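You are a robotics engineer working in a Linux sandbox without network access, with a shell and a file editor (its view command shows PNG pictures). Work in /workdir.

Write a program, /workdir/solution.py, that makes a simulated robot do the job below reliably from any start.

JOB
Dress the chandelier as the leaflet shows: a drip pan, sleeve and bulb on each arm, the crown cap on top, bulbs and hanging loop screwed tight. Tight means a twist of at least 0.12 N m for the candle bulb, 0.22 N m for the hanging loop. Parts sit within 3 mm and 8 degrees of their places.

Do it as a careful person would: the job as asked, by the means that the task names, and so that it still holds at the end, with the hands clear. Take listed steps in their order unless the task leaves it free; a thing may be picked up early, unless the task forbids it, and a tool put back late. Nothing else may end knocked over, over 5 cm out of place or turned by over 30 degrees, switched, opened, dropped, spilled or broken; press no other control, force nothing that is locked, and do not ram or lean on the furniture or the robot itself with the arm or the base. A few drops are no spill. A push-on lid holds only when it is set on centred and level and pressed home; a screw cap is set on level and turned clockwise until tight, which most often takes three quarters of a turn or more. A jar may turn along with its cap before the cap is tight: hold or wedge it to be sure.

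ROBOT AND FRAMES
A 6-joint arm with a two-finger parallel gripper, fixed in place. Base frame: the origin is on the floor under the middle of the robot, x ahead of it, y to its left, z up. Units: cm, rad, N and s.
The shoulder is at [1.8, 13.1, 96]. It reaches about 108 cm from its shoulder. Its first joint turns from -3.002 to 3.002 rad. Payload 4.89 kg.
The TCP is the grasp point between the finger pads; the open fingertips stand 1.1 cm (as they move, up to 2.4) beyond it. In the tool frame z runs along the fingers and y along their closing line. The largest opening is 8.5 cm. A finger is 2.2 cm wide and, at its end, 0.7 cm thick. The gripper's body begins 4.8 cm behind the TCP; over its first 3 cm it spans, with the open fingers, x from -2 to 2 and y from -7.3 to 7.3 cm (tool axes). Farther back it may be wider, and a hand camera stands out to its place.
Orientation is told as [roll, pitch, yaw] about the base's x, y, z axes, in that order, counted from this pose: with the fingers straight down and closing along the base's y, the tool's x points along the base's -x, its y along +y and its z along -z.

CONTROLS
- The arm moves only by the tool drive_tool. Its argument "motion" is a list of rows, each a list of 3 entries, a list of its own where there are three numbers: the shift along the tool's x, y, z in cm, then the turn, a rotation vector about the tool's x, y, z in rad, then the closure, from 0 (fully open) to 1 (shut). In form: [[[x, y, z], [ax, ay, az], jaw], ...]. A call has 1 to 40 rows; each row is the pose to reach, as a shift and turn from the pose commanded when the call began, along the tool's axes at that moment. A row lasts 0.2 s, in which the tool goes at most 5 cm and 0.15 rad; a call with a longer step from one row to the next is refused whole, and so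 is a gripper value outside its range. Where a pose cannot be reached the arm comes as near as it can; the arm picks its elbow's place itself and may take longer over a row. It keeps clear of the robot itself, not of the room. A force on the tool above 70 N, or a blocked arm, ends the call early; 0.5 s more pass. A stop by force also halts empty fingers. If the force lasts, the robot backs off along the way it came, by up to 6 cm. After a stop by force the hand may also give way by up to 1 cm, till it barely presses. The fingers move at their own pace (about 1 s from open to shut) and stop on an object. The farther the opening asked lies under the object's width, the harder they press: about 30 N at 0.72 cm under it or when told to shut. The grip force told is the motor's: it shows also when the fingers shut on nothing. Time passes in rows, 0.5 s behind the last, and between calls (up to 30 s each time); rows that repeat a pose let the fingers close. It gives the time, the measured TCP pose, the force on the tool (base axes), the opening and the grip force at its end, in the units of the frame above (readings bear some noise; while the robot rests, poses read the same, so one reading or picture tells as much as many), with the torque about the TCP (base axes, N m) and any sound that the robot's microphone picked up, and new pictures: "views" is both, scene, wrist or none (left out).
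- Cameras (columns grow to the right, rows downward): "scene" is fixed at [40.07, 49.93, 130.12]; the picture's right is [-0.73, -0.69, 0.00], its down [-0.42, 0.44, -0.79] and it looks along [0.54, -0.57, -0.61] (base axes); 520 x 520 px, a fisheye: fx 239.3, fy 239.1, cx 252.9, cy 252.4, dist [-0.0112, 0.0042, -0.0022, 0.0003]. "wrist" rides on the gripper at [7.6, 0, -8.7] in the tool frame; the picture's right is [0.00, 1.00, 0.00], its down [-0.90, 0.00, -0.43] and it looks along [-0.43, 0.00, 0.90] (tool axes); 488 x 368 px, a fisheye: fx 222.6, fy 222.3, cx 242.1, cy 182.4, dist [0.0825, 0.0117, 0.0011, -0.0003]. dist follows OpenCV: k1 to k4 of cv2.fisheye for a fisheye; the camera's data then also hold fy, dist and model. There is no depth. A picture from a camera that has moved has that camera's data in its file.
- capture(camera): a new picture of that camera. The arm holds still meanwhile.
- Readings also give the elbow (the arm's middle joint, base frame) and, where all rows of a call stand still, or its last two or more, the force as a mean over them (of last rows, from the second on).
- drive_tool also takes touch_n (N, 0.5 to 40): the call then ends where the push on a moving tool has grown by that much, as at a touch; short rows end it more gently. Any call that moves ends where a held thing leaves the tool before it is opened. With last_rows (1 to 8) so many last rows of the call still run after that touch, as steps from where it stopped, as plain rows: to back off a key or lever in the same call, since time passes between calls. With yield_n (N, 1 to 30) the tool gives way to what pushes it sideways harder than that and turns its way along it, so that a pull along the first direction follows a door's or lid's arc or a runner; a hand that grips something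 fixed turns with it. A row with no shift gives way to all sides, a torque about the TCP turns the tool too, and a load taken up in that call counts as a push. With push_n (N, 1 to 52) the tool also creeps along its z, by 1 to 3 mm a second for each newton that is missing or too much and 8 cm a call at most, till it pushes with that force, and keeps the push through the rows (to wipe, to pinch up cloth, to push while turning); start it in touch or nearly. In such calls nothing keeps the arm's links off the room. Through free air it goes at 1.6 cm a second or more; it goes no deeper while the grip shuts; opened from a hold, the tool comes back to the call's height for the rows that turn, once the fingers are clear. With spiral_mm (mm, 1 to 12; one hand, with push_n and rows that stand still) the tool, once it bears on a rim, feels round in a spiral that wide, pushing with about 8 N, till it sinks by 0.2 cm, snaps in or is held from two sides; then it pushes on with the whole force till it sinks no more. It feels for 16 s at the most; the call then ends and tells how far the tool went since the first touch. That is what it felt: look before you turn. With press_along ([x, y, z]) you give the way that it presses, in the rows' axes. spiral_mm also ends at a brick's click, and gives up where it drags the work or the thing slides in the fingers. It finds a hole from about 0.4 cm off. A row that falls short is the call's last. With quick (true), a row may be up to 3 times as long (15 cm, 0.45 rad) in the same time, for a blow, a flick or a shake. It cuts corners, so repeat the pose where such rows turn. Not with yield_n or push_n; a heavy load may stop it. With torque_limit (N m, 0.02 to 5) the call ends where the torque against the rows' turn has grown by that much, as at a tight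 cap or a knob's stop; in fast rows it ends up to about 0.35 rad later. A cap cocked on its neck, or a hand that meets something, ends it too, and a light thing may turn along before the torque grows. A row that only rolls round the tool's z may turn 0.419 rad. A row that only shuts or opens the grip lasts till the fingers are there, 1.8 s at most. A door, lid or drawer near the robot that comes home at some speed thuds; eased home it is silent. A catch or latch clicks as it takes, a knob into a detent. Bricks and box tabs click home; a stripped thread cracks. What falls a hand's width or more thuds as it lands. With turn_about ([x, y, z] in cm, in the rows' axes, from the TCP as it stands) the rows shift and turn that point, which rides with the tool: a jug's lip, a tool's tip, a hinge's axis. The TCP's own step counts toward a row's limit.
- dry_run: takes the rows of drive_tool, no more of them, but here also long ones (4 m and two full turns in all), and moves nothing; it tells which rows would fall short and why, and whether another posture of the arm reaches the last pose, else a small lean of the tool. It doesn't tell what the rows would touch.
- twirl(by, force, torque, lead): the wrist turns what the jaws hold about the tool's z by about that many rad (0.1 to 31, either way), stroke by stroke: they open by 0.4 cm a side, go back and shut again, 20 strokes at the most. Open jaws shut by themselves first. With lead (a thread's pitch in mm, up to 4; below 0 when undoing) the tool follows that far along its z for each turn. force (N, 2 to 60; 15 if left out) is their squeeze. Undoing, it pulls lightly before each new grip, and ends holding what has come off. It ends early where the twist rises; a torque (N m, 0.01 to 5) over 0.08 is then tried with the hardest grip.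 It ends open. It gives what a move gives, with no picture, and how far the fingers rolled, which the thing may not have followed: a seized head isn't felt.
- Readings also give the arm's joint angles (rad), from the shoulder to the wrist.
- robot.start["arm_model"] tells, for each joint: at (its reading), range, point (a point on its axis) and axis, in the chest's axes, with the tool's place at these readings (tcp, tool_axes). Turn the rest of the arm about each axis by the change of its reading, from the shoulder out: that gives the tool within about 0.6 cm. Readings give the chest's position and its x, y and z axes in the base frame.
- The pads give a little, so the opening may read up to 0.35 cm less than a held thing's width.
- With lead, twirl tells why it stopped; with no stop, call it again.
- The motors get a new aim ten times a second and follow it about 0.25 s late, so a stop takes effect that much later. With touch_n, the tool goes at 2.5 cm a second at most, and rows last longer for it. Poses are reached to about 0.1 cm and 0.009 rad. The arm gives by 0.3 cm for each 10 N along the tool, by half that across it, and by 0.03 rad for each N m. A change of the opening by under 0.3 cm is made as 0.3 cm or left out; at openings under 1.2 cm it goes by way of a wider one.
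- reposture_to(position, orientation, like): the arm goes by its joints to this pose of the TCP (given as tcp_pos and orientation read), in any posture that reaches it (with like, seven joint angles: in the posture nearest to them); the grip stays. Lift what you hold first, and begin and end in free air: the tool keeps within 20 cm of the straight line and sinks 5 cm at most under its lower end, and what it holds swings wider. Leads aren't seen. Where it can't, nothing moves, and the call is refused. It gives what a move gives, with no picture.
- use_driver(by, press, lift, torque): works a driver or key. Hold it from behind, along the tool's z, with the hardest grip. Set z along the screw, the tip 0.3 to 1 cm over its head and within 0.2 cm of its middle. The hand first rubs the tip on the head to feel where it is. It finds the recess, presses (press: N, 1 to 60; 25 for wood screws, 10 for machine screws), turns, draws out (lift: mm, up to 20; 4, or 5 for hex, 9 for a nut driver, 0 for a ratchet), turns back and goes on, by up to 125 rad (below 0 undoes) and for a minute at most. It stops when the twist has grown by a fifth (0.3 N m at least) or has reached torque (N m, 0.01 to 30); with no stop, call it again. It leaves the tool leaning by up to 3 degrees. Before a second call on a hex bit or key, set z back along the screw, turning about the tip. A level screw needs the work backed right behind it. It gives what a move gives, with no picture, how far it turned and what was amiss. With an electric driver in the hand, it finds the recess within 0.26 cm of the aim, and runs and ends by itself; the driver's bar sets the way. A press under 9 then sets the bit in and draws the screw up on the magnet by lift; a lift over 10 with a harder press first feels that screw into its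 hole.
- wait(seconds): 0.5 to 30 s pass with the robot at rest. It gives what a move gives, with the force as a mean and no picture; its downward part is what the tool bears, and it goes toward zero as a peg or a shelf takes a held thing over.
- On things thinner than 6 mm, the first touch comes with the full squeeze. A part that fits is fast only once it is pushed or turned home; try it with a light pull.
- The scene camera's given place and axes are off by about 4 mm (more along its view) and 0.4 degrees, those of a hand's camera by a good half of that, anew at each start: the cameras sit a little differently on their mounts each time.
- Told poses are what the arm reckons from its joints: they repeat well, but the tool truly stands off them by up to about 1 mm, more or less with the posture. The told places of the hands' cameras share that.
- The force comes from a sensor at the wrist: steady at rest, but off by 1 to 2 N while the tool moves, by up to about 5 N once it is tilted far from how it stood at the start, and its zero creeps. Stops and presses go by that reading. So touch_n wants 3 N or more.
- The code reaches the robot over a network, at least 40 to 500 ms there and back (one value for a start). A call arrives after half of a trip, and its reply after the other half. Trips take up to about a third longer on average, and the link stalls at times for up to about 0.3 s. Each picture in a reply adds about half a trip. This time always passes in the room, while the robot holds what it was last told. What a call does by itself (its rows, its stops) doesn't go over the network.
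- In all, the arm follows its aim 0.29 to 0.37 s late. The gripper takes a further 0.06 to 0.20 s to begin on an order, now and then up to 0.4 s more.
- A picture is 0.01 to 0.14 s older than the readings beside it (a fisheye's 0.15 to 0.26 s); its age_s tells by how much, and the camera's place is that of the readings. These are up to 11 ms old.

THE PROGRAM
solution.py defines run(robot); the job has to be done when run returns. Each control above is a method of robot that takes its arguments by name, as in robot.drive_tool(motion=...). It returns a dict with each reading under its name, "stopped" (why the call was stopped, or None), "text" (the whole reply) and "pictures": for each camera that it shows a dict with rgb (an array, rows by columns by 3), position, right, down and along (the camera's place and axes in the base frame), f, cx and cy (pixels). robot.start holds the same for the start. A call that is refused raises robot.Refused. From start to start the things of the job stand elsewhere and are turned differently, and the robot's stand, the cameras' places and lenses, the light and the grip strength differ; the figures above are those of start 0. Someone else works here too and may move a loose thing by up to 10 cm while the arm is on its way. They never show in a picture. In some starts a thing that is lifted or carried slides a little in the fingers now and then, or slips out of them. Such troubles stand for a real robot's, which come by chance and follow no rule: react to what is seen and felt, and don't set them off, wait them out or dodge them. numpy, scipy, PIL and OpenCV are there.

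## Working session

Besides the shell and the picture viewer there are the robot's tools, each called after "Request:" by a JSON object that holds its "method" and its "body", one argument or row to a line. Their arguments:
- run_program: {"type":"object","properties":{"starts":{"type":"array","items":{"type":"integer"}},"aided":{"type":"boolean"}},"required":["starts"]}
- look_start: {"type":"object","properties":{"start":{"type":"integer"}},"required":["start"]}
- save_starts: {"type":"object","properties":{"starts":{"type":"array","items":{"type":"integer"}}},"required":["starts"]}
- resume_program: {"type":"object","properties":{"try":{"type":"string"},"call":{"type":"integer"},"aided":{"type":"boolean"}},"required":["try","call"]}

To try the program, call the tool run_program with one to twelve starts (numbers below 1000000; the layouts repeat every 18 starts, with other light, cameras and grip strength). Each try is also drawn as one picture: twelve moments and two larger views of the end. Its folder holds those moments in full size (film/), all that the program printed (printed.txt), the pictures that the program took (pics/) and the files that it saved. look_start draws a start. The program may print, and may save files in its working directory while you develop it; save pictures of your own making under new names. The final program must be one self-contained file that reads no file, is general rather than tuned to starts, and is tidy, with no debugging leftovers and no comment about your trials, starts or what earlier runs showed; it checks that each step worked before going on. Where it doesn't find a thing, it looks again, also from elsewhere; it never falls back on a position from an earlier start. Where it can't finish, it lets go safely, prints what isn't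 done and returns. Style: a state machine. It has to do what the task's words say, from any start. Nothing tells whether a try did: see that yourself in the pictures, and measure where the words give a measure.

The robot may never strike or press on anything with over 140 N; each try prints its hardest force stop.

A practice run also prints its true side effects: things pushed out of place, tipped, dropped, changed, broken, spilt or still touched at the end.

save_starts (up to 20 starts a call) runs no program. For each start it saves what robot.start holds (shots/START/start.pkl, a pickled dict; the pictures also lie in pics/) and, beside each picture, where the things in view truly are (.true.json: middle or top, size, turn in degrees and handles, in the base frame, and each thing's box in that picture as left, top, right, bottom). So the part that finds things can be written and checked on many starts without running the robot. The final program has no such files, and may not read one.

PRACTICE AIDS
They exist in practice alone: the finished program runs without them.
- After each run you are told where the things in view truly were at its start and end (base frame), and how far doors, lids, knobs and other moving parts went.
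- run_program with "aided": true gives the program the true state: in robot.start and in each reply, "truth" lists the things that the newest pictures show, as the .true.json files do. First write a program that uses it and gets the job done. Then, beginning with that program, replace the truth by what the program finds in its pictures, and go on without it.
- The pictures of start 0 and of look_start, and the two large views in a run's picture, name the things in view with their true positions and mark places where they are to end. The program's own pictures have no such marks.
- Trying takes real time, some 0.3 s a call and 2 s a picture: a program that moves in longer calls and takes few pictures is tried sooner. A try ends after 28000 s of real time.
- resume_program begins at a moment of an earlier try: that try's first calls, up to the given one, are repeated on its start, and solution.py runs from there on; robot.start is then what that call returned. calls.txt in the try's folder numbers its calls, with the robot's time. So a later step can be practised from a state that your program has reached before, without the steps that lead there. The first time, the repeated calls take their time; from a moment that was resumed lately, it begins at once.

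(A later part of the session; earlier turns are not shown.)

```bash
cd /workdir; cat dev/src/55_plan.py
```

```text
# ---------------------------------------------------------------- planning

class Space:
    """How far arm, hand and load (spheres in the tool frame) stay clear of everything; and ways through it all."""
    TIGHT, SAFE, FREE, ROOMY = .2, .45, 1.4, 2.

    def __init__(self, kinematics, world, *without):
        self.kinematics, self.world = kinematics, world
        self.spheres = world.spheres(*without)
        self.tree, self.radii = cKDTree(self.spheres[:, :3]), np.append(self.spheres[:, 3], 0)
        self.floor = TABLE if world.table else TABLE + 28

    def to_walls(self, points):
        """The distance to the wall behind the table and to what stands beside it."""
        if not self.world.table:
            return np.full(points.shape[:-1], np.inf)
        x, y, z = np.moveaxis((points - self.world.table.p) @ self.world.table.R, -1, 0)
        return np.minimum(self.world.half[1] - y, np.maximum(self.world.half[0] - abs(x), z - 16))

    def to_things(self, points, reach):
        distance, index = self.tree.query(points, 3, distance_upper_bound=reach + 2 * self.ROOMY)
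        return (distance - self.radii[index]).min(-1)

    def clearance(self, poses, opening, load=None):
        """One figure for each pose; below zero where something touches or the arm cannot reach."""
        q, slack = self.kinematics.solve(poses)
        result, points = np.full(len(q), -9.), np.vstack([corners(*box) for box in hand_boxes(opening)])
        reached = np.flatnonzero(slack > -.04)
        for batch in (reached[i:i + 200] for i in range(0, len(reached), 200)):
            (p, R), arm = self.kinematics.chain(q[batch])
            hand = points @ R.swapaxes(1, 2) + p[:, None]
            lowest = hand[..., 2].min(1)
            clear = [.6 + 60 * slack[batch], hand_gap(Pose(p, R), opening, self.spheres), self.to_walls(hand).min(1),
                     hand[:, points[:, 2] < -3, 2].min(1) - self.floor - .5,
                     (np.minimum.reduce([self.to_things(arm, 7.), self.to_walls(arm), arm[..., 2] - self.floor])
                      - Kinematics.RADII).min(1)]
            folded = np.linalg.norm(hand[:, -40:, None] - arm[:, None, Kinematics.NEAR_HAND], axis=3)
            clear.append(2 * (folded.min((1, 2)) - 5))
            if load is not None:
                held = load[:, :3] @ R.swapaxes(1, 2) + p[:, None]
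                gap = (self.to_things(held, 1.8) - load[:, 3]).min(1)
                clear.append(np.interp(gap, (-.12, 0, self.FREE, 3), (-1, self.SAFE, self.FREE, 3)))
                lowest = np.minimum(lowest, (held[..., 2] - load[:, 3]).min(1) + .4)
            # The fingertips and the load may come close to the table, but do not count as free there.
            clear.append(np.interp(lowest - self.floor, (0, .12, 4, 6), (-1, .8, self.FREE, self.ROOMY)))
            result[batch] = np.minimum.reduce(clear)
        return result.reshape(poses.p.shape[:-1])

    def way_out(self, pose, opening, load=None):
        """Poses that lead in straight legs from a tight place into the open, coming no closer to anything; or None."""
        back, steps = -pose.R[:, 2], np.append(np.arange(0, 6, .5), np.arange(6, 24))
        if load is not None:
            # A part may brush what it already rests against.
            room = self.to_things(pose.apply(load[:, :3]), 1.8)
            load = np.column_stack([load[:, :3], np.minimum(load[:, 3], room - .04)])
        need, lift = min(self.TIGHT, self.clearance(pose, opening, load) - .04), UP * (0. if load is None else .6)
        ways = unit(np.array([back, back + UP, UP] if load is None else [UP, back + UP, back]))
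        poses = pose.moved(lift + steps[:, None] * ways[:, None])
        clear = self.clearance(poses, opening, load)
        worst = np.minimum.accumulate(clear, 1)
        cost = (.04 * steps + .05 * np.arange(3)[:, None] - 2 * np.minimum(worst, .8) - clear
                - np.minimum(clear, 1).cumsum(1) / (1 + np.arange(len(steps))))
        cost[(worst < max(need, min(worst[0, 0] - .1, self.SAFE))) | (clear < self.FREE) | (steps < 5)] = np.inf
        if np.isfinite(cost).any():
            return [pose.moved(lift), poses.at(np.unravel_index(cost.argmin(), cost.shape))]
        return self.wriggle(pose, opening, load, min(need - .05, 0))

    def wriggle(self, pose, opening, load, need):
        """Climbs toward more room by small random steps, keeping the best paths; straightens the first to get out."""
        chance, paths, worst = self.world.chance, [[pose]], np.array([self.ROOMY])
        for count in range(90):
            parent = chance.integers(len(paths), size=250)
            ends, size = Pose.stack([path[-1] for path in paths]).at(parent), min(.3 + .02 * count, 1.)
            lever = ends.R[:, :, 2] * chance.choice([0, 0, 12, 24], (250, 1))
            swings = turn(chance.normal(size=(250, 3)) * .02 * size * (count > 3 or load is None))
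            shifts = unit(chance.normal((0, 0, .3), 1, (250, 3))) * min(size, .8) * chance.choice([.3, 1], (250, 1))
            poses = Pose(ends.p - lever + shifts, swings) * Pose(lever, ends.R)
            clear, away = self.clearance(poses, opening, load), np.linalg.norm(poses.p - pose.p, axis=1)
            worst = np.minimum(worst[parent], clear)
            score = clear + worst + .1 * away + .03 * poses.p[:, 2] + chance.normal(0, .05, 250)
            best = [i for i in np.argsort(-score)[:25] if clear[i] >= need]
            if not best:
                return None
            paths, worst = [paths[parent[i]] + [poses.at(i)] for i in best], worst[best]
            if clear[best[0]] >= self.FREE + .2 and away[best[0]] >= 5:
                return self.straightened(paths[0], opening, load)[1:]
        return None

    def straightened(self, path, opening, load):
        """The path without the corners that can be cut at no loss of room."""
        clear, kept = self.clearance(Pose.stack(path), opening, load), [0]

        def roomy(i, k):
            cut = Pose.stack([path[i].blend(path[k], (n - i) / (k - i)) for n in range(i, k)])
            return (self.clearance(cut, opening, load) >= np.minimum(clear[i:k], .9) - .05).all()
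        while kept[-1] < len(path) - 1:
            last = kept[-1]
            kept.append(next((k for k in range(len(path) - 1, last + 1, -2) if roomy(last, k)), last + 1))
        return [path[i] for i in kept]

    def eased(self, path, opening, thing):
        """A tight path bent to leave most room, above all round a part that a touch may upset, and in slow steps."""
        chance, poses = self.world.chance, Pose.stack(path[:1] + along(path, .25, .02))
        part = np.vstack([thing.spheres, np.insert(thing.pose.apply(thing.shape.pieces[0][1]), 3, 0, axis=1)])
        places, spare = np.arange(len(poses.p)), .45 if thing.shape is SLEEVE and thing.symmetric else .25
        freedom = np.minimum(np.minimum(places, places[::-1]) / 3, 1)

        def pinch(ways):
            row = Pose(ways.p.reshape(-1, 3), ways.R.reshape(-1, 3, 3))
            room = np.minimum(self.clearance(row, opening), hand_gap(row, opening, part) - spare)
            return np.exp(-room / .08).reshape(ways.p.shape[:-1])
        now = pinch(poses)
        if now.max() < .2:
            return path
        for size in np.geomspace(.25, .04, 80):
            middles = chance.choice(places, (20, 1), p=now / now.sum()) + chance.normal(0, 2, (20, 1))
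            bumps = np.exp(-((places - middles) / chance.uniform(2, 8, (20, 1))) ** 2) * freedom
            shifts, swings = bumps[..., None] * chance.normal(0, size, (2, 20, 1, 3))
            bent = Pose(poses.p + shifts, turn(swings.reshape(-1, 3) / 10).reshape(20, -1, 3, 3) @ poses.R)
            cost = np.where(np.linalg.norm(np.diff(bent.p, axis=1), axis=2).max(1)[:, None] < .4, pinch(bent), np.inf)
            best = cost.sum(1).argmin()
            if cost[best].sum() < now.sum():
                poses, now = bent.at(best), cost[best]
        return path[:1] + along([poses.at(i) for i in places], .15, .012)

    def leg(self, a, b):
        """Poses along the straight line between two sets of joint angles."""
        n = 2 + int(abs(b - a) @ (90, 90, 60, 30, 30, 12) / 1.5)
        return self.kinematics.chain(np.linspace(a, b, n))[0]

    def route(self, start, goal, opening, load=None):
        """Legs in joint space from one pose to another that keep well clear, as arrays of poses; or None.

        Where the straight way is barred, trees of detours grow upward from both ends until a leg joins them."""
        ends, chance = Pose.stack([start, goal]), self.world.chance
        trees, at_ends = [[[q]] for q in self.kinematics.solve(ends)[0]], self.clearance(ends, opening, load)

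        def free(poses):
            away = np.linalg.norm(poses.p - ends.p[:, None], axis=2)
            need = np.minimum((np.maximum(at_ends, 0)[:, None] - .15 + .08 * away).min(0), margin)
            over_table = load is None or self.world.on_table(poses.p, inset) | (away.min(0) < 12)
            low = poses.p[:, 2] < max(TABLE + 70, *ends.p[:, 2] + 10)
            return (self.clearance(poses, opening, load) >= need) & over_table & low | (away[0] < 1)

        def passable(one, other):
            poses = self.leg(one, other)
            return free(poses.at(np.s_[::6])).all() and free(poses).all()

        def highest(tree):
            heights = self.kinematics.chain(np.array([path[-1] for path in tree]))[0].p[:, 2]
            return [tree[i] for i in np.argsort(chance.normal(0, 4, len(tree)) - np.minimum(heights, TABLE + 36))[:9]]

        def branches(tree, end, first):
            if first:
                inward = unit((self.kinematics.origin - end.p) * (1, 1, 0))
                shifts = np.array([UP * up + inward * pull for up in (7, 14, 22, 32) for pull in (0, 8, 20)])
                paths = [tree[0] + [q] for q in self.kinematics.solve(end.moved(shifts))[0]]
            else:
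                paths = [path + [path[-1] + chance.normal((0, -.08, 0, 0, 0, 0), (.08, .08, .12, .2, .2, .4)) * size]
                         for size in chance.choice([.2, .5, 1, 2], 20) for path in highest(tree)]
            paths = itertools.compress(paths, free(self.kinematics.chain(np.array([path[-1] for path in paths]))[0]))
            return list(itertools.islice((path for path in paths if passable(*path[-2:])), 8))

        # Round by round, less room is asked for, and a load may pass nearer to the table's edge.
        rounds = np.linspace((self.FREE, 4), (.8, -4), 24) if at_ends[1] >= self.SAFE else ()
        for count, (margin, inset) in enumerate(rounds):
            pairs = sorted(itertools.product(*map(highest, trees)),
                           key=lambda pair: (abs(np.diff(pair[0] + pair[1][::-1], axis=0)) @ (3, 3, 2, 1, 1, .3)).sum())
            way, legs = next((out + back[::-1] for out, back in pairs if passable(out[-1], back[-1])), None), []
            while way:
                skip = next((k for k in range(len(way) - 1, 1, -1) if count > 1 and passable(way[0], way[k])), 1)
                legs, way = legs + [self.leg(way[0], way[skip])], way[skip:]
                if len(way) == 1:
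                    return legs
            for tree, end in zip(trees, (start, goal)):
                tree += branches(tree, end, count == 0)
        return None


# A pick has the tool's pose and opening, and the ways out from there with the hand empty and laden.
# A delivery has the tool's poses for looking, for hovering and for letting go.
Pick = namedtuple('Pick', 'cost thing part grip pitch pose opening empty laden', defaults=(None, None))
Delivery = namedtuple('Delivery', 'cost spot look hover release')


class Planner:
    """Chooses how parts are taken, where they go, and how the hand turns them."""
    AWKWARD = 4.5       # a part that costs more than this to fit is first set aside
    EASY = 1.5          # if setting it aside will cost no more than this, that can wait for its turn

    def __init__(self, kinematics, world):
        self.kinematics, self.world = kinematics, world

    def space(self, *without):
        return Space(self.kinematics, self.world, *without)

    def strain(self, poses, clearance):
        """The cost of a tight place, of an awkward posture, and of repeating a failure."""
        slack, rise = self.kinematics.solve(poses)[1].reshape(clearance.shape), poses.R[..., 2, 2]
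        cost = np.interp(clearance, (-.1, Space.TIGHT, .8), (7.8, 2.4, 0))
        cost += 4 * np.maximum(.2 - slack, 0) + .6 * (1 + rise) ** 2
        for failed in self.world.failed:
            near, aligned = np.linalg.norm(poses.p - failed.p, axis=-1) < 3, (poses.R * failed.R).sum((-1, -2)) > 2.75
            cost += 2 * (near & aligned)
        return np.where((clearance >= -.1) & (rise < .1), cost, np.inf)

    @staticmethod
    def grip_poses(thing, part, grip, ways):
        """Tool poses and their costs for rows of azimuth, pitch, roll, offset across the pads and depth in them."""
        azimuth, pitch, roll, offset, depth = ways.T
        frame = part * grip.frame
        R = frame.R @ hand_axes(*np.radians([azimuth, pitch, roll]))
        x, y, z = R[:, 2].T
        across = np.clip(offset - .5 * x, -.75, .75)
        below = abs(x) * PAD + x * across + abs(y) * (grip.width / 2 + 1.3) - y * grip.aside
        bite = np.minimum((frame.p[2] - TABLE - .17 - below) / np.maximum(-z, .01), depth)
        shift = np.column_stack([-across, 0 * x + grip.aside, bite - fingertip(grip.width)])
        poses = Pose(frame.p, R) * Pose(shift, np.eye(3))
        cost = (2 * abs(pitch - grip.best) / grip.most + 4 * abs(y) + abs(roll) / max(.7 * grip.skew, 1)
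                + 1.5 * abs(offset) + 1.2 - bite)
        sound = ((bite > .25) & (z < -.3) & (abs(y) < (.15 if thing.shape is LOOP else .55)) & (depth < 1.21)
                 & (abs(pitch) >= grip.least) & (abs(pitch) <= grip.most) & (abs(roll) <= grip.skew))
        sound &= hand_gap(poses, grip.width + .3, thing.spheres) > -.05
        return poses.at(sound), cost[sound] + (not grip.firm), ways[sound]

    def picks(self, thing, grips, rounds):
        """Ways to close the fingers on a part without touching anything else, the best first.

        A grid of grips is refined in some rounds by scattering new ones round those with most room."""
        space, chance, found = self.space(thing), self.world.chance, []
        either_end = thing.shape is SLEEVE and thing.pose.R[2, 2] < .7
        parts = [thing.pose, reversed_pose(SLEEVE, thing.pose)] if either_end else [thing.pose]
        grid = np.array(list(itertools.product(range(0, 360, 10), range(-150, 151, 10), [0], [0], [1.2])), float)

        def room(poses, width, gap):
            own = hand_gap(poses, width + gap, thing.spheres) + .15
            return np.minimum(space.clearance(poses, width + gap), np.where(own > .25, own + .25, own))

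        for part, grip in itertools.product(parts, grips):
            poses, cost, ways = self.grip_poses(thing, part, grip, grid)
            for spread in np.geomspace(1, .06, rounds if len(ways) else 0):
                ways = ways[np.argsort(.4 / rounds * cost - np.minimum(room(poses, grip.width, .7), .8))]
                distinct = np.sort(np.unique(ways[:, :2] // (15, 45), axis=0, return_index=True)[1])
                best = ways[distinct[:int(3 + 57 * spread)]]
                scatter = chance.normal(size=(900 // len(best), *best.shape)) * (10, 10, .6 * grip.skew, .5, .5)
                poses, cost, ways = self.grip_poses(thing, part, grip, np.vstack([best, *(best + scatter * spread)]))
            for gap in (1.8, 1.1, .7)[:3 if len(ways) else 0]:
                total = cost + self.strain(poses, room(poses, grip.width, gap)) + .3 / gap
                found += [Pick(total[i], thing, part, grip, ways[i, 1], poses.at(i), grip.width + gap)
                          for i in np.flatnonzero(np.isfinite(total))]
        return sorted(found, key=lambda pick: pick.cost)

    def with_ways(self, pick, goal):
        """The pick with its ways out, dearer where the part brushes something; None if it cannot get to the goal."""
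        space, load = self.space(pick.thing), placed(pick.pose.inverse(), pick.thing.spheres)
        empty = self.space().way_out(pick.pose, pick.opening)
        laden = empty and space.way_out(pick.pose, pick.grip.width, load)
        if not laden or not space.route(laden[-1], goal, pick.grip.width, load):
            return None
        path = np.array([pose.apply(load[:, :3]) for pose in along([pick.pose] + laden, .3, .03)])
        brushes = ((space.to_things(path, 1.8) - load[:, 3]).min(1) < .1).sum()
        return pick._replace(cost=pick.cost + brushes * (.1 if pick.grip.firm else .3), empty=empty, laden=laden)

    def deliveries(self, thing, held, width):
        """Ways to put a part, held in this pose in the tool frame, on a post; the best first."""
        space, mount, found = self.space(thing), MOUNTS[thing.shape], []
        load = placed(held, thing.shape.spheres)
        turns = Pose(np.zeros((36, 3)), turn(np.outer(np.arange(36) * np.pi / 18, UP))) * held.inverse()
        ahead = unit(np.cross(turns.R[:, :, 1], UP))
        heights = np.append(mount.rest + np.arange(3) * .5, np.linspace(mount.rest, mount.entry + .8, 4)[1:])
        levels = range(3 if thing.shape is PAN else 1)      # a pan may be let go a little above its seat
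        for spot in self.world.posts(thing.shape):
            poses = turns.moved(spot + heights[:, None, None] * UP)
            clear = np.minimum(space.clearance(poses, width + 1.6), space.clearance(poses, width) + .6)
            release = np.array([self.strain(poses.at(i), clear[i:].min(0)) + .2 * i for i in levels])
            looks = poses.at(-1).moved(np.array([3.5, 1.5, 0])[:, None, None] * ahead + 1.8 * UP)
            look = self.strain(looks, space.clearance(looks, width, load) - .6) + np.array([0, .5, 1])[:, None]
            q = self.kinematics.solve(Pose.stack([poses.at(0), looks.at(0)]))[0].reshape(2, -1, 6)
            cost = np.where(abs(q[0] - q[1]).max(1) < 1.5, release.min(0) + look.min(0), np.inf)
            found += [Delivery(cost[i], spot, looks.at((look[:, i].argmin(), i)), poses.at((-1, i)),
                               poses.at((release[:, i].argmin(), i))) for i in np.flatnonzero(np.isfinite(cost))]
        return sorted(found, key=lambda delivery: delivery.cost)

    def set_downs(self, thing, held, width):
        """Ways to lay a held part on a free place of the table, turned so that it is easy to take again.

        A part that lay upside down is stood on edge, so far over that it falls the right way up."""
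        space, table, grip, found = self.space(thing), self.world.table, thing.grips[0], []
        tool = thing.pose * held.inverse()
        if thing.upturned:
            tilted = hand_axes(0, np.radians(sorted(range(-90, 91), key=abs)))
            enough = (tilted @ held.R)[:, 2, 2] > math.cos(TOPPLES[thing.shape])
            if not enough.any():
                return []
            tool = Pose(tool.p, tilted[enough.argmax()])
        part = Thing(thing.shape, tool * held)
        body = tool.apply(np.vstack([corners(*box) for box in hand_boxes(OPEN)[-5:]]))
        foot = np.append(part.middle[:2], min(part.lowest, body[:, 2].min() - 1.1) if thing.upturned else part.lowest)
        spots = table.apply(np.array(list(itertools.product(range(-48, 49, 3), range(-24, 25, 3), [0.]))))
        room = cKDTree(space.spheres[:, :2]).query(spots[:, :2])[0]
        reach, inside, carried = (np.linalg.norm((spots - point)[:, :2], axis=1)
                                  for point in (self.kinematics.origin, self.world.chandelier.pose.p, thing.middle))
        bad = (np.maximum(12 - room, 0) / 2 + np.maximum(abs(reach - 64) - 10, 0) / 8 + np.maximum(24 - inside, 0) / 3
               + carried / 100)
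        pitch = math.radians(grip.best if part.pose.R[2, 2] > .7 else max(grip.best, 45))
        for i in np.argsort(bad)[:12]:
            laid = part.pose.moved(spots[i] - foot)
            parts = Pose.stack([laid.turned(turn(UP * yaw), spots[i]) for yaw in np.arange(18) * np.pi / 9])
            x, y, _ = ((.1 * heading(self.kinematics.outward(spots[i])) - UP) @ parts.R).T
            again = parts * Pose(grip.frame.p, hand_axes(np.arctan2(y, x), pitch)) * station(-1.4)
            poses = parts * held.inverse()
            down, above, later = (self.strain(p, space.clearance(p.moved(UP * .3), width + 1.6))
                                  for p in (poses, poses.moved(6 * UP), again))
            cost = bad[i] + down + above + np.minimum(later, 5)
            found += [Delivery(cost[k], spots[i], *(poses.at(k).moved(UP * z) for z in (6, 1, 0)))
                      for k in np.flatnonzero(np.isfinite(cost))]
        return sorted(found, key=lambda delivery: delivery.cost)

    def fetch(self, thing, aside=False, grips=None):
        """The best pick from which a part can go straight onto the chandelier, or be set aside; else None."""
        if thing.shape in TOPPLES and thing.leaning and not aside:
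            return None
        best, limit = None, np.inf if aside else self.AWKWARD
        grips = grips or [grip for grip in thing.grips if grip.firm or aside]
        for rounds, enough in ((0, 3), (8, 5), (24, 0))[:3 if aside else 2]:
            tried = []
            for pick in self.picks(thing, grips, rounds):
                if pick.cost >= limit - .2:
                    break
                alike = [np.dot(pick.pose.gap(pose), (.3, 1)) < .15 or abs(pick.pitch - pitch) < 5
                         for grip, pose, pitch in tried if grip is pick.grip]
                if len(alike) > 9 // len(grips) + 1 or any(alike):
                    continue
                held = pick.pose.inverse() * pick.part
                ends = (self.set_downs if aside else self.deliveries)(thing, held, pick.grip.width)
                cost = pick.cost + (ends[0].cost * (not aside) if ends else np.inf)
                whole = cost < limit and self.with_ways(pick._replace(cost=cost), ends[0].look)
                tried.append((pick.grip, pick.pose, np.nan if aside or cost < limit and not whole else pick.pitch))
                if whole and whole.cost < limit:
                    best, limit = whole, whole.cost
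            if best and best.cost < enough:
                break
        return best

    def blockers(self, thing):
        """The loose parts that stand in the way of the best grip on this one."""
        world = copy.copy(self.world)
        world.loose = [thing]
        pick = Planner(self.kinematics, world).fetch(thing, aside=True)
        if not pick:
            return []
        poses = Pose.stack(along([pick.pose] + pick.empty, .5, .05))
        arm = self.kinematics.chain(self.kinematics.solve(poses)[0])[1]
        arm = np.column_stack([arm.reshape(-1, 3), np.tile(Kinematics.RADII, len(arm))])
        return [t for t in self.world.loose if t is not thing
                and min(hand_gap(poses, pick.opening, t.spheres).min(), touching(arm, t.spheres)) < .7]

    def shoves(self, thing):
        """Free ways over the table to where a part can be taken, the surest first, as paths for the end of a sleeve.

        The sleeve leads a pan by its dish, and pushes any other part from behind; a bulb goes best sideways."""
        world, space, start = copy.copy(self.world), self.space(thing), thing.middle * (1, 1, 0) + UP * TABLE
        shifts = [distance * heading(angle) for distance in range(6, 25, 3) for angle in np.arange(24) * np.pi / 12]
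        for shift in sorted(shifts, key=lambda v: np.linalg.norm(v) + abs(v @ thing.pose.R[:, 2])):
            way, steps = unit(shift), np.arange(round(np.linalg.norm(shift)) + 2)
            moved = Thing(thing.shape, thing.pose.moved(shift))
            swept = thing.spheres[:, :3] + steps[2:, None, None] * way
            if not world.on_table(moved.middle, 7) or (space.to_things(swept, 1.8) < thing.spheres[:, 3]).any():
                continue
            world.loose = [moved if t is thing else t for t in self.world.loose]
            if any(pick.cost < 4.5 for pick in Planner(self.kinematics, world).picks(moved, thing.grips, 0)):
                behind = np.insert(start + UP - np.arange(0, 9, .25)[:, None] * way, 3, 2.2, axis=1)
                back = next(i / 4 for i, end in enumerate(behind) if touching(end[None], thing.spheres) > 0)
                yield start + UP * .45 + (steps - back * (thing.shape is not PAN))[:, None] * way

    def pull(self, thing, points, sleeve, held):
        """Poses that bring the end of a held sleeve down at a part and lead it along these points; or None."""
        space, chance, load = self.space(thing, sleeve), self.world.chance, placed(held, SLEEVE.spheres)
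        parts = hand_axes(*chance.uniform((-np.pi, -1, -1), (np.pi, 1, 1), (6000, 3)).T) * (1, -1, -1)
        paths, worst, steepest = [[]] * len(parts), np.full(len(parts), Space.FREE), .72 if thing.shape is PAN else .85
        for count, point in enumerate([points[0]] * 9 + list(points)):
            slope = np.hypot(parts[:, 0, 2], parts[:, 1, 2])
            # A slanting sleeve pushes with the low side of its rim.
            ends = point + 1.26 * slope[:, None] * UP - parts[:, :, 2] * (1, 1, 0) * (thing.shape is not PAN)
            poses = Pose(ends, parts) * held.inverse()
            clear = np.where(slope < steepest, space.clearance(poses, HOOKS[0].width, load), -9)
            if clear.max() < min(count - 6, 0) * .6:
                return None
            worst = np.minimum(worst, clear) if count > 8 else worst
            best = np.argsort(-clear - 2 * worst + chance.normal(0, .03, len(clear)))[:60]
            paths = [paths[i] + [poses.at(i)] * (count > 8) for i in best] * 15
            parts = turn(chance.normal(0, .03 if count > 5 else .1, (len(paths), 3))) @ np.tile(parts[best], (15, 1, 1))
            parts[:60], worst = poses.R[best] @ held.R, np.tile(worst[best], 15)
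        way = worst[0] > 0 and self.space(sleeve).way_out(paths[0][0], HOOKS[0].width, load)
        return way[::-1] + paths[0] if way else None

    def tow(self, thing):
        """For a part that is out of reach: the pick of a sleeve to move it with, if any, and the path of its end."""
        sleeves, shoves = [t for t in self.world.loose if t.shape is SLEEVE and t is not thing], None
        for hook in HOOKS:
            pick = next(filter(None, (self.fetch(sleeve, True, [hook]) for sleeve in sleeves)), None)
            shoves = list(itertools.islice(self.shoves(thing), 8)) if pick and shoves is None else shoves
            for points in shoves if pick else ():
                if self.pull(thing, points, pick.thing, pick.pose.inverse() * pick.part):
                    return pick, points
        return None, None

    def arc(self, thing):
        """The best clockwise arc for turning a part on its post: tool poses a notch apart, about zero; or None."""
        space, thread, arcs = self.space(thing), THREADS[thing.shape], []
        azimuths = self.kinematics.outward(thing.pose.p) + np.pi - np.arange(2 * NOTCHES) * 2 * np.pi / NOTCHES
        for tilt in np.radians(thread.tilts):
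            R = hand_axes(azimuths, tilt)
            poses = Pose(thing.pose.p + UP * (thread.height + 1.25) - (fingertip(thread.width) - 1.25) * R[:, :, 2], R)
            q, slack = self.kinematics.solve(poses)
            clear = space.clearance(poses.moved(np.array([.6, -.9])[:, None, None] * UP), thread.clearing).min(0)
            free = (clear > .5) & (slack > .03)
            breaks = np.flatnonzero(~free[1:] | ~free[:-1] | (abs(np.diff(q, axis=0)).max(1) > .2)) + 1
            run = max(np.split(np.arange(len(free)), breaks), key=len)
            if len(run) > NOTCHES * (.55 if thing.shape is LOOP else .08):
                arcs.append((.55 * NOTCHES / len(run) + 2 * tilt, poses.at(run).moved(-thing.pose.p)))
        return min(arcs, key=lambda arc: arc[0])[1] if arcs else None

    def cornered(self, thing):
        """Whether a part will be hard to take once its turn has come and it is the last of its kind."""
        world = copy.copy(self.world)
        world.fitted = list(world.fitted)
        for shape in ORDER[len(world.fitted):ORDER.index(thing.shape) + ORDER.count(thing.shape) - 1]:
            spot = min(world.posts(shape), key=lambda p: np.linalg.norm(p - thing.middle))
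            world.fitted.append(Thing(shape, UPRIGHT.moved(spot + UP * MOUNTS[shape].home)))
        world.loose = [t for t in world.loose if t is thing or ORDER.index(t.shape) > ORDER.index(thing.shape)]
        later = Planner(self.kinematics, world)
        if later.fetch(thing):
            return False
        pick = later.fetch(thing, aside=True)
        return not pick or pick.cost > self.EASY
```

```bash
cd /workdir; ls runs/049_start14 | head -30; grep -n -i "force" runs/049_start14/calls.txt | head; sed -n 66,80p runs/049_start14/calls.txt | cut -c1-260; cat runs/049_start14/printed.txt | cut -c1-200 | head -30
```

```text
calls.txt
film
film.png
log.txt
pics
printed.txt
rec.pkl
solution.py
66 231.7 s capture
67 264.3 s drive_tool
68 273.1 s drive_tool
69 279.9 s drive_tool
70 283.5 s drive_tool
71 283.9 s capture
72 288.9 s drive_tool
73 293.3 s drive_tool
74 295.7 s drive_tool
75 304.5 s drive_tool
76 308.3 s drive_tool
77 310.7 s drive_tool
78 311.0 s capture
79 314.0 s drive_tool
80 314.4 s capture
approach: the fingers touched something on the way to the candle bulb
choose: no candle sleeve is within reach
choose: no candle sleeve is within reach
choose: no candle sleeve is within reach
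```

```bash
cd /workdir; grep -n "force_\|MISHAP\|stop" runs/049_start14/log.txt | cut -c1-230 | head -40; cat dev/x1.py; cat dev/patch.py | head -120
```

```text
52:!! MISHAP approach Mishap('the fingers touched something on the way to the candle bulb')
349:!! MISHAP choose Mishap('no candle sleeve is within reach')
389:!! MISHAP choose Mishap('no candle sleeve is within reach')
428:!! MISHAP choose Mishap('no candle sleeve is within reach')
from rec import *
run='049_start14';R=rec(run)
V=[view(run,n) for n in range(1,30)];W=world_at(R[29]);print([(t.shape.name,t.middle) for t in W.things()])
true=UPRIGHT.moved(np.array([78.1,3.0,75.15]))
tall=[W.chandelier]+[t for t in W.furnishings if t.shape is LEAFLET]
for cnt in (16,29):
    v=V[:cnt];masks=W.masks(v,tall);reach=W.table.apply(corners((*-W.half,0),(*W.half,0)));plan=Plan(v,masks,reach.min(0)-3,reach.max(0)+3,.3)
    S=plan.search(SLEEVE,UPRIGHT,5.,[0.],.0,200,lambda p:W.on_table(p,-1));d=[np.linalg.norm((p.p-true.p)[:2]) for p in S]
    print(cnt,'rank',np.argmin(d),min(d),len(plan.search(SLEEVE,UPRIGHT,5.,[0.],.2,200,lambda p:W.on_table(p,-1))),'ground',W.ground(true.p),'true fit',W.measure(SLEEVE,true,v,masks)[1:])
    for lift in (0,1.2):f=W.measure(SLEEVE,S[np.argmin(d)].moved(UP*lift),v,masks);print('  ',lift,f.pose.p,f[1:])
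ims=[]
for v in V:
    u=v.pixels(true.p+UP*3.5)
    if 50<u[0]<438 and 50<u[1]<318 and v.free[int(u[1]),int(u[0])]:
        x,y=int(u[0]),int(u[1]);a=draw(v,[(SLEEVE,true,(0,0,255))],k=3)[3*y-150:3*y+150,3*x-150:3*x+150];ims.append(a)
        e=v.edges(SLEEVE,true,v.free,1.5);print(round(float(np.mean(e.good)),2),end=' ')
ims=ims[:12]+[ims[0]*0]*(12-len(ims[:12]));cv2.imwrite('/tmp/a.png',np.vstack([np.hstack(ims[:6]),np.hstack(ims[6:])]))


# ================= development only
import pickle, sys, time, traceback
np.set_printoptions(precision=2, suppress=True, linewidth=250)
_log = open('log.txt', 'w'); _rec = []; _S = dict(pic=0, call=0, state='', truth=None, clock=0, job=None)
def L(*a): print(*a, file=_log, flush=True)
class _Robot:
    def __init__(s, r): s.r, s.start, s.Refused = r, r.start, r.Refused
    def __getattr__(s, n):
        def f(**k):
            rep = getattr(s.r, n)(**k); _S['call'] += 1; _S['rep'] = rep
            if rep.get('truth'): _S['truth'] = rep['truth']
            if 'clock' in rep: _S['clock'] = rep['clock']
            if 'leant' in rep.get('text', ''): L('   LEANT', rep['text'][rep['text'].index('leant') - 14:][:70].replace(chr(10), ' '), rep['joint angles'])
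            if rep.get('sound'): L('   SOUND', rep['sound'])
            if n == 'capture': _S['pic'] += 1; _S['picture'] = rep['pictures']['wrist']
            return rep
        return f
def _truth(name, p):
    c = [t for t in _S['truth'] or [] if t['name'] == name]
    if not c: return ''
    t = min(c, key=lambda t: np.linalg.norm(t['centre'] - p)); return f"T{t['centre']} {t['yaw']} {t['tilt']} d={t['centre'] - p}"
_MID = {'drip pan': .8, 'candle sleeve': 3.55, 'candle bulb': 4.85, 'crown cap': .75, 'hanging loop': 3.}
_send = Arm.send
def send(self, poses, **k):
    ok = _send(self, poses, **k)
    L(f"   #{_S['call']} n{len(poses)}", *[a[:6] for a in k if a != 'press_along'], self.pose.p, 'e', self.pose.p - poses[-1].p, (1000 * turn_of(self.pose.R @ poses[-1].R.T)).round().astype(int), 'F', self.force, 'T', self.torque, 'w', self.opening, self.squeeze, (self.stopped or '').replace('stopped in ','')[:50])
    return ok
Arm.send = send
def _logged(name, function, get):
    def f(*a, **k):
        r = function(*a, **k); shape, pose = get(*a); m = UP * _MID.get(shape.name, 0)
        L(f"   {name} pic{_S['pic']} {shape.name} match {r.match:.2f} seen {r.seen:.2f} at", r.pose.apply(m), 'moved', r.pose.p - pose.p, np.degrees(turn_of(r.pose.R @ pose.R.T)).round(1), _truth(shape.name, r.pose.apply(m)))
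        if _rec: _rec[-1]['fits'].append((shape.name, tuple(pose), tuple(r.pose)))
        return r
    return f
fit_in_hand = _logged('hand', fit_in_hand, lambda s, p, *a: (s, p))
World.measure_nearby = _logged('near', World.measure_nearby, lambda w, t, *a: (t.shape, t.pose))
World.measure_on_post = _logged('post', World.measure_on_post, lambda w, t, *a: (t.shape, t.pose))
_look = Job.look
def look(self):
    v = _look(self); p = dict(_S['picture']); p['rgb'] = cv2.imencode('.png', p['rgb'])[1]
    _rec.append(dict(pic=p, state=_S['state'], tool=tuple(self.arm.pose), w=self.arm.opening, seat=tuple(self.seat), blue=v.blue, fits=[], truth=_S['truth'], call=_S['call'],
                     table=self.world.table and (tuple(self.world.table), self.world.half), held=self.held and tuple(self.held), things=[(t.shape.name, tuple(t.pose)) for t in self.world.things()]))
    return v
Job.look = look
def _wrap(n):
    state = getattr(Job, n)
    def step(self):
        _S['state'] = n; t = time.process_time()
        L(f"== {n} call {_S['call']} clock {_S['clock']}", self.thing.shape.name if self.thing else '', f'fitted {len(self.world.fitted)}', f'turns {self.turns:.2f} arc {len(self.arc.p)} tilt {np.degrees(np.arccos(min(1, -self.arc.R[0, 2, 2]))):.0f}' if n == 'stroke' else '')
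        if n == 'approach': p = self.pick; L(f'   pick aside={self.aside} cost {p.cost:.1f} h {p.grip.frame.p[2]} w {p.grip.width} pitch {p.pitch:.0f} open {p.opening:.1f} at', p.thing.middle)
        try: r = state(self)
        except Exception as e:
            L('!! MISHAP', n, repr(e)); _S['mis'] = _S.get('mis', 0) + 1
            if _S['mis'] >= PATIENCE: self.setbacks = 99
            raise
        if n == 'survey':
            L('   seat', self.seat.p, 1000 * turn_of(self.seat.R), 'chandelier', self.world.chandelier.pose.p, 'loose', len(self.world.loose), 'pics', _S['pic'], 'awkward', [(t.shape.name, t.middle) for t in self.awkward])
        if n == 'study': t_ = self.thing; L('   studied', t_.pose.apply(UP * _MID[t_.shape.name]), np.degrees(np.arccos(t_.pose.R[2, 2])).round(), _truth(t_.shape.name, t_.middle))
        if n == 'stroke' and not self.thing.slack: L(f'   TIGHT turns {self.turns:.2f}')
        if time.process_time() - t > 3: L(f'   cpu {time.process_time() - t:.0f}')
        return r
    step.__name__ = n; setattr(Job, n, step)
for _n in 'survey choose approach study grip tow carry set_down align insert check embrace stroke recover finish'.split(): _wrap(_n)
def run(robot):
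    try: Job(_Robot(robot)).run()
    except Exception: L(traceback.format_exc()); print(traceback.format_exc()[-600:])
    pickle.dump(_rec, open('rec.pkl', 'wb'))
```

```bash
cd /workdir; grep -n "row [0-9]*:\|blocked\|SOUND\|LEANT" runs/049_start14/log.txt | cut -c1-230 | grep -v torque_ | head -60; sed -n 330,352p runs/049_start14/log.txt | cut -c1-200
```

```text
50:   #72 n25 touch_ [72.68 -8.65 79.17] e [-0.75  1.53  1.99] [-6  0 -2] F [1.1 4.4 4.9] T [-0.35  0.27 -0.33] w 3.15 1.0 row 19: the force on the tool changed by as much a
115:   #153 n14 touch_ [69.41 28.75 76.59] e [-0.04  0.01  0.27] [-4 -3  1] F [1.8 4.  4. ] T [-0.22  0.5  -0.44] w 2.75 18.6 row 13: the force on the tool changed by as much a
144:   #174 n14 touch_ [74.1  21.91 81.33] e [-0.09 -0.05  0.08] [-2 -7  1] F [ 0.3 -0.5 -0.3] T [0.06 0.03 0.01] w 2.39 18.8 row 14: the force on the tool changed by as much a
343:   #318 n18 touch_ [96.3  -9.52 90.58] e [ 0.01 -0.08  1.67] [ 1  3 -1] F [ 2.7  0.  -0.4] T [-0.29  0.12 -0.13] w 2.49 18.4 row 13: the force on the tool changed by as much a
480:   #506 n18 touch_ [ 96.15 -30.07  95.81] e [ 0.01 -0.04  1.96] [-3  2  0] F [1.2 0.7 1.9] T [-0.08  0.25  0.01] w 2.28 17.8 row 5: the force on the tool changed by as much as
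481:   #507 n3 push_n spiral [ 96.36 -29.9   88.76] e [ 0.19  0.15 -7.06] [ 6 -6  1] F [1.  1.2 2.7] T [-0.13  0.26  0.01] w 2.28 18.2 row 3: it sank and bears again, or is held from tw
513:   #528 n15 touch_ [76.02 -9.04 94.79] e [-0.11 -0.05  0.56] [2 2 0] F [2.2 6.3 5. ] T [ 0.39  0.27 -0.73] w 3.4 18.7 row 13: the force on the tool changed by as much a
564:   #574 n38 torque [ 76.62 -10.07  95.19] e [-0.01 -0.    0.11] [  4   4 956] F [-0.2 -0.5 -0.9] T [ 0.11 -0.04 -0.04] w 3.44 23.6 row 16: the torque grew by the amount asked; the c
606:   #605 n15 touch_ [96.01 -8.94 95.21] e [0.02 0.08 0.52] [ 5  2 -7] F [2.1 4.4 1.7] T [-0.32  0.05 -0.2 ] w 3.4 18.5 row 14: the force on the tool changed by as much a
674:   #664 n38 torque [ 96.19 -10.13  95.08] e [ 0.04 -0.32  0.04] [  0  -2 837] F [ 0.5 -0.3 -0.9] T [ 0.07  0.02 -0.03] w 3.44 22.7 row 19: the torque grew by the amount asked; the c
714:   #693 n16 touch_ [ 76.6  -28.31  95.58] e [-0.07  0.04  0.55] [-2  1  1] F [1.5 3.1 1.2] T [-0.29  0.04 -0.07] w 3.48 19.6 row 15: the force on the tool changed by as much a
765:   #739 n38 torque [ 76.62 -29.89  95.25] e [ 0.05 -0.01  0.17] [  2  -1 883] F [ 0.3 -0.4 -1.3] T [ 0.12 -0.01 -0.07] w 3.44 22.7 row 18: the torque grew by the amount asked; the c
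811:   #774 n15 touch_ [ 96.21 -28.75  95.22] e [-0.04  0.06  0.52] [-5 -1 -1] F [1.  3.9 0.9] T [-0.39 -0.02 -0.07] w 3.4 18.9 row 15: the force on the tool changed by as much a
955:   #901 n29 torque [ 96.06 -30.02  95.06] e [-0.04 -0.43  0.06] [   5   -4 1050] F [ 1.3  0.2 -0.6] T [ 0.09  0.08 -0.03] w 3.44 22.7 row 5: the torque grew by the amount asked; the co
957:   #903 n24 torque [ 96.02 -29.92  95.06] e [-0.08 -0.33  0.06] [  3  -6 802] F [0.  1.1 0.2] T [-0.05  0.07 -0.2 ] w 3.44 23.1 row 6: the torque grew by the amount asked; the co
969:   #914 n29 torque [ 96.1  -30.08  95.04] e [-0.   -0.5   0.04] [   2    0 1219] F [-0.8  1.6  0.1] T [ 0.06  0.12 -0.16] w 3.44 23.0 row 2: the torque grew by the amount asked; the co
1005:   #941 n7 touch_ [ 86.58 -19.75  99.76] e [-0.02 -0.05  0.37] [ 5 -3 -1] F [ 1.   0.8 -1.3] T [-0.16  0.09  0.01] w 4.64 18.7 row 7: the force on the tool changed by as much as
1030:   #959 n14 touch_ [74.19 18.44 76.9 ] e [-0.04 -0.01  0.31] [ 2 -3  1] F [0.8 0.2 0.1] T [0.05 0.08 0.03] w 2.6 18.7 row 14: the force on the tool changed by as much a
1056:   #978 n12 touch_ [ 85.17 -20.19 100.23] e [ 0.01 -0.    0.48] [ 4 -9  1] F [2.4 3.9 5. ] T [-0.09  0.5  -0.39] w 2.56 18.8 row 11: the force on the tool changed by as much a
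1057:   #979 n3 push_n spiral [ 85.54 -20.05 100.2 ] e [ 0.38  0.14 -0.03] [  5  -4 -65] F [5.4 4.5 3.1] T [-0.1   0.57 -0.49] w 2.36 17.1 row 3: the force on the tool passed its limit at 7
1165:   #1074 n38 torque [ 86.51 -19.96 104.  ] e [-0.   -0.05  0.03] [  2  -4 372] F [ 0.1 -0.4 -1.7] T [ 0.03 -0.02 -0.23] w 0.76 39.8 row 31: the torque grew by the amount asked; the c
   #308 n2 touch_ [ 83.25 -11.69  79.59] e [-0.04  0.02  0.  ] [-6 -4  8] F [0.2 1.  0. ] T [-0.21 -0.03  0.05] w 4.45 0.1 
   #309 n3 [ 83.27 -11.68  79.62] e [-0.02  0.03  0.03] [-8  4  8] F [0.1 0.3 2.4] T [-0.16  0.05 -0.01] w 2.49 18.6 
   #310 n15 touch_ [ 84.41 -10.21  85.28] e [-0.08  0.06 -0.08] [-7  6  7] F [ 0.4  1.1 -0.5] T [-0.21  0.02  0.03] w 2.49 18.4 
== carry call 310 clock 1114.6 candle sleeve fitted 6 
   #311 n7 [ 84.37 -10.22  92.37] e [-0.04 -0.01  0.09] [ 0 -3 -6] F [ 0.2  0.9 -0.8] T [-0.21  0.    0.03] w 2.49 18.6 
   #312 n15 [ 96.88 -12.98 105.25] e [-0.04 -0.09  0.16] [ 5 -6 -4] F [1.4 3.3 0.7] T [-0.32  0.11 -0.16] w 2.49 18.9 
   #313 n11 [ 96.89 -12.98  98.27] e [-0.03 -0.09  0.18] [ 5 -6 -4] F [1.5 3.2 1.2] T [-0.27  0.12 -0.15] w 2.49 18.8 
== align call 313 clock 1124.1 candle sleeve fitted 6 
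   hand pic91 candle sleeve match 0.92 seen 0.61 at [ 97.01 -13.55  96.15] moved [-0.    0.   -0.05] [0.1 0.  0. ] T[97.0, -13.4, 96.2] 57.0 0 d=[-0.01  0.15  0.05]
   #315 n4 [96.24 -9.42 96.46] e [-0.05  0.02 -0.08] [-2  3 -1] F [1.5 3.  0.6] T [-0.27  0.1  -0.15] w 2.49 18.8 
== insert call 315 clock 1126.8 candle sleeve fitted 6 
   #316 n3 touch_ [96.37 -9.42 95.91] e [ 0.08  0.02 -0.03] [-2  3 -1] F [1.4 2.5 1.3] T [-0.17  0.12 -0.12] w 2.49 18.6 
   #317 n18 touch_ [96.27 -9.53 93.95] e [-0.02 -0.09  0.01] [-1 -7  9] F [2.4 0.3 2.4] T [-0.43  0.1  -0.15] w 2.49 19.4 
   #318 n18 touch_ [96.3  -9.52 90.58] e [ 0.01 -0.08  1.67] [ 1  3 -1] F [ 2.7  0.  -0.4] T [-0.29  0.12 -0.13] w 2.49 18.4 row 13: the force on the tool changed by as much a
   #319 n3 [96.27 -9.39 90.77] e [-0.01  0.08  0.18] [ 1  5 -4] F [1.6 2.9 0.7] T [-0.29  0.11 -0.16] w 4.16 0.1 
   #320 n13 touch_ [95.68 -6.21 94.58] e [-0.    0.06  0.19] [ 0  6 -4] F [1.7 3.1 0.9] T [-0.28  0.15 -0.15] w 4.16 0.0 
== check call 320 clock 1142.0 candle sleeve fitted 7 
   post pic92 candle sleeve match 0.93 seen 0.86 at [ 96.34 -10.06  86.79] moved [-0.05 -0.05  0.09] [-0.1 -0.  -0. ] T[96.4, -10.1, 86.7] 48.0 0 d=[ 0.06 -0.04 -0.09]
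== choose call 321 clock 1142.0 candle sleeve fitted 7 
!! MISHAP choose Mishap('no candle sleeve is within reach')
== recover call 321 clock 1142.0  fitted 7 
== survey call 321 clock 1142.0  fitted 7 
   #322 n40 [ 80.99   0.02 108.94] e [ 0.    0.03 -0.06] [ 5 -6 -3] F [ 0.6 -0.5 -0.9] T [0.05 0.09 0.  ] w 4.16 0.1 
```

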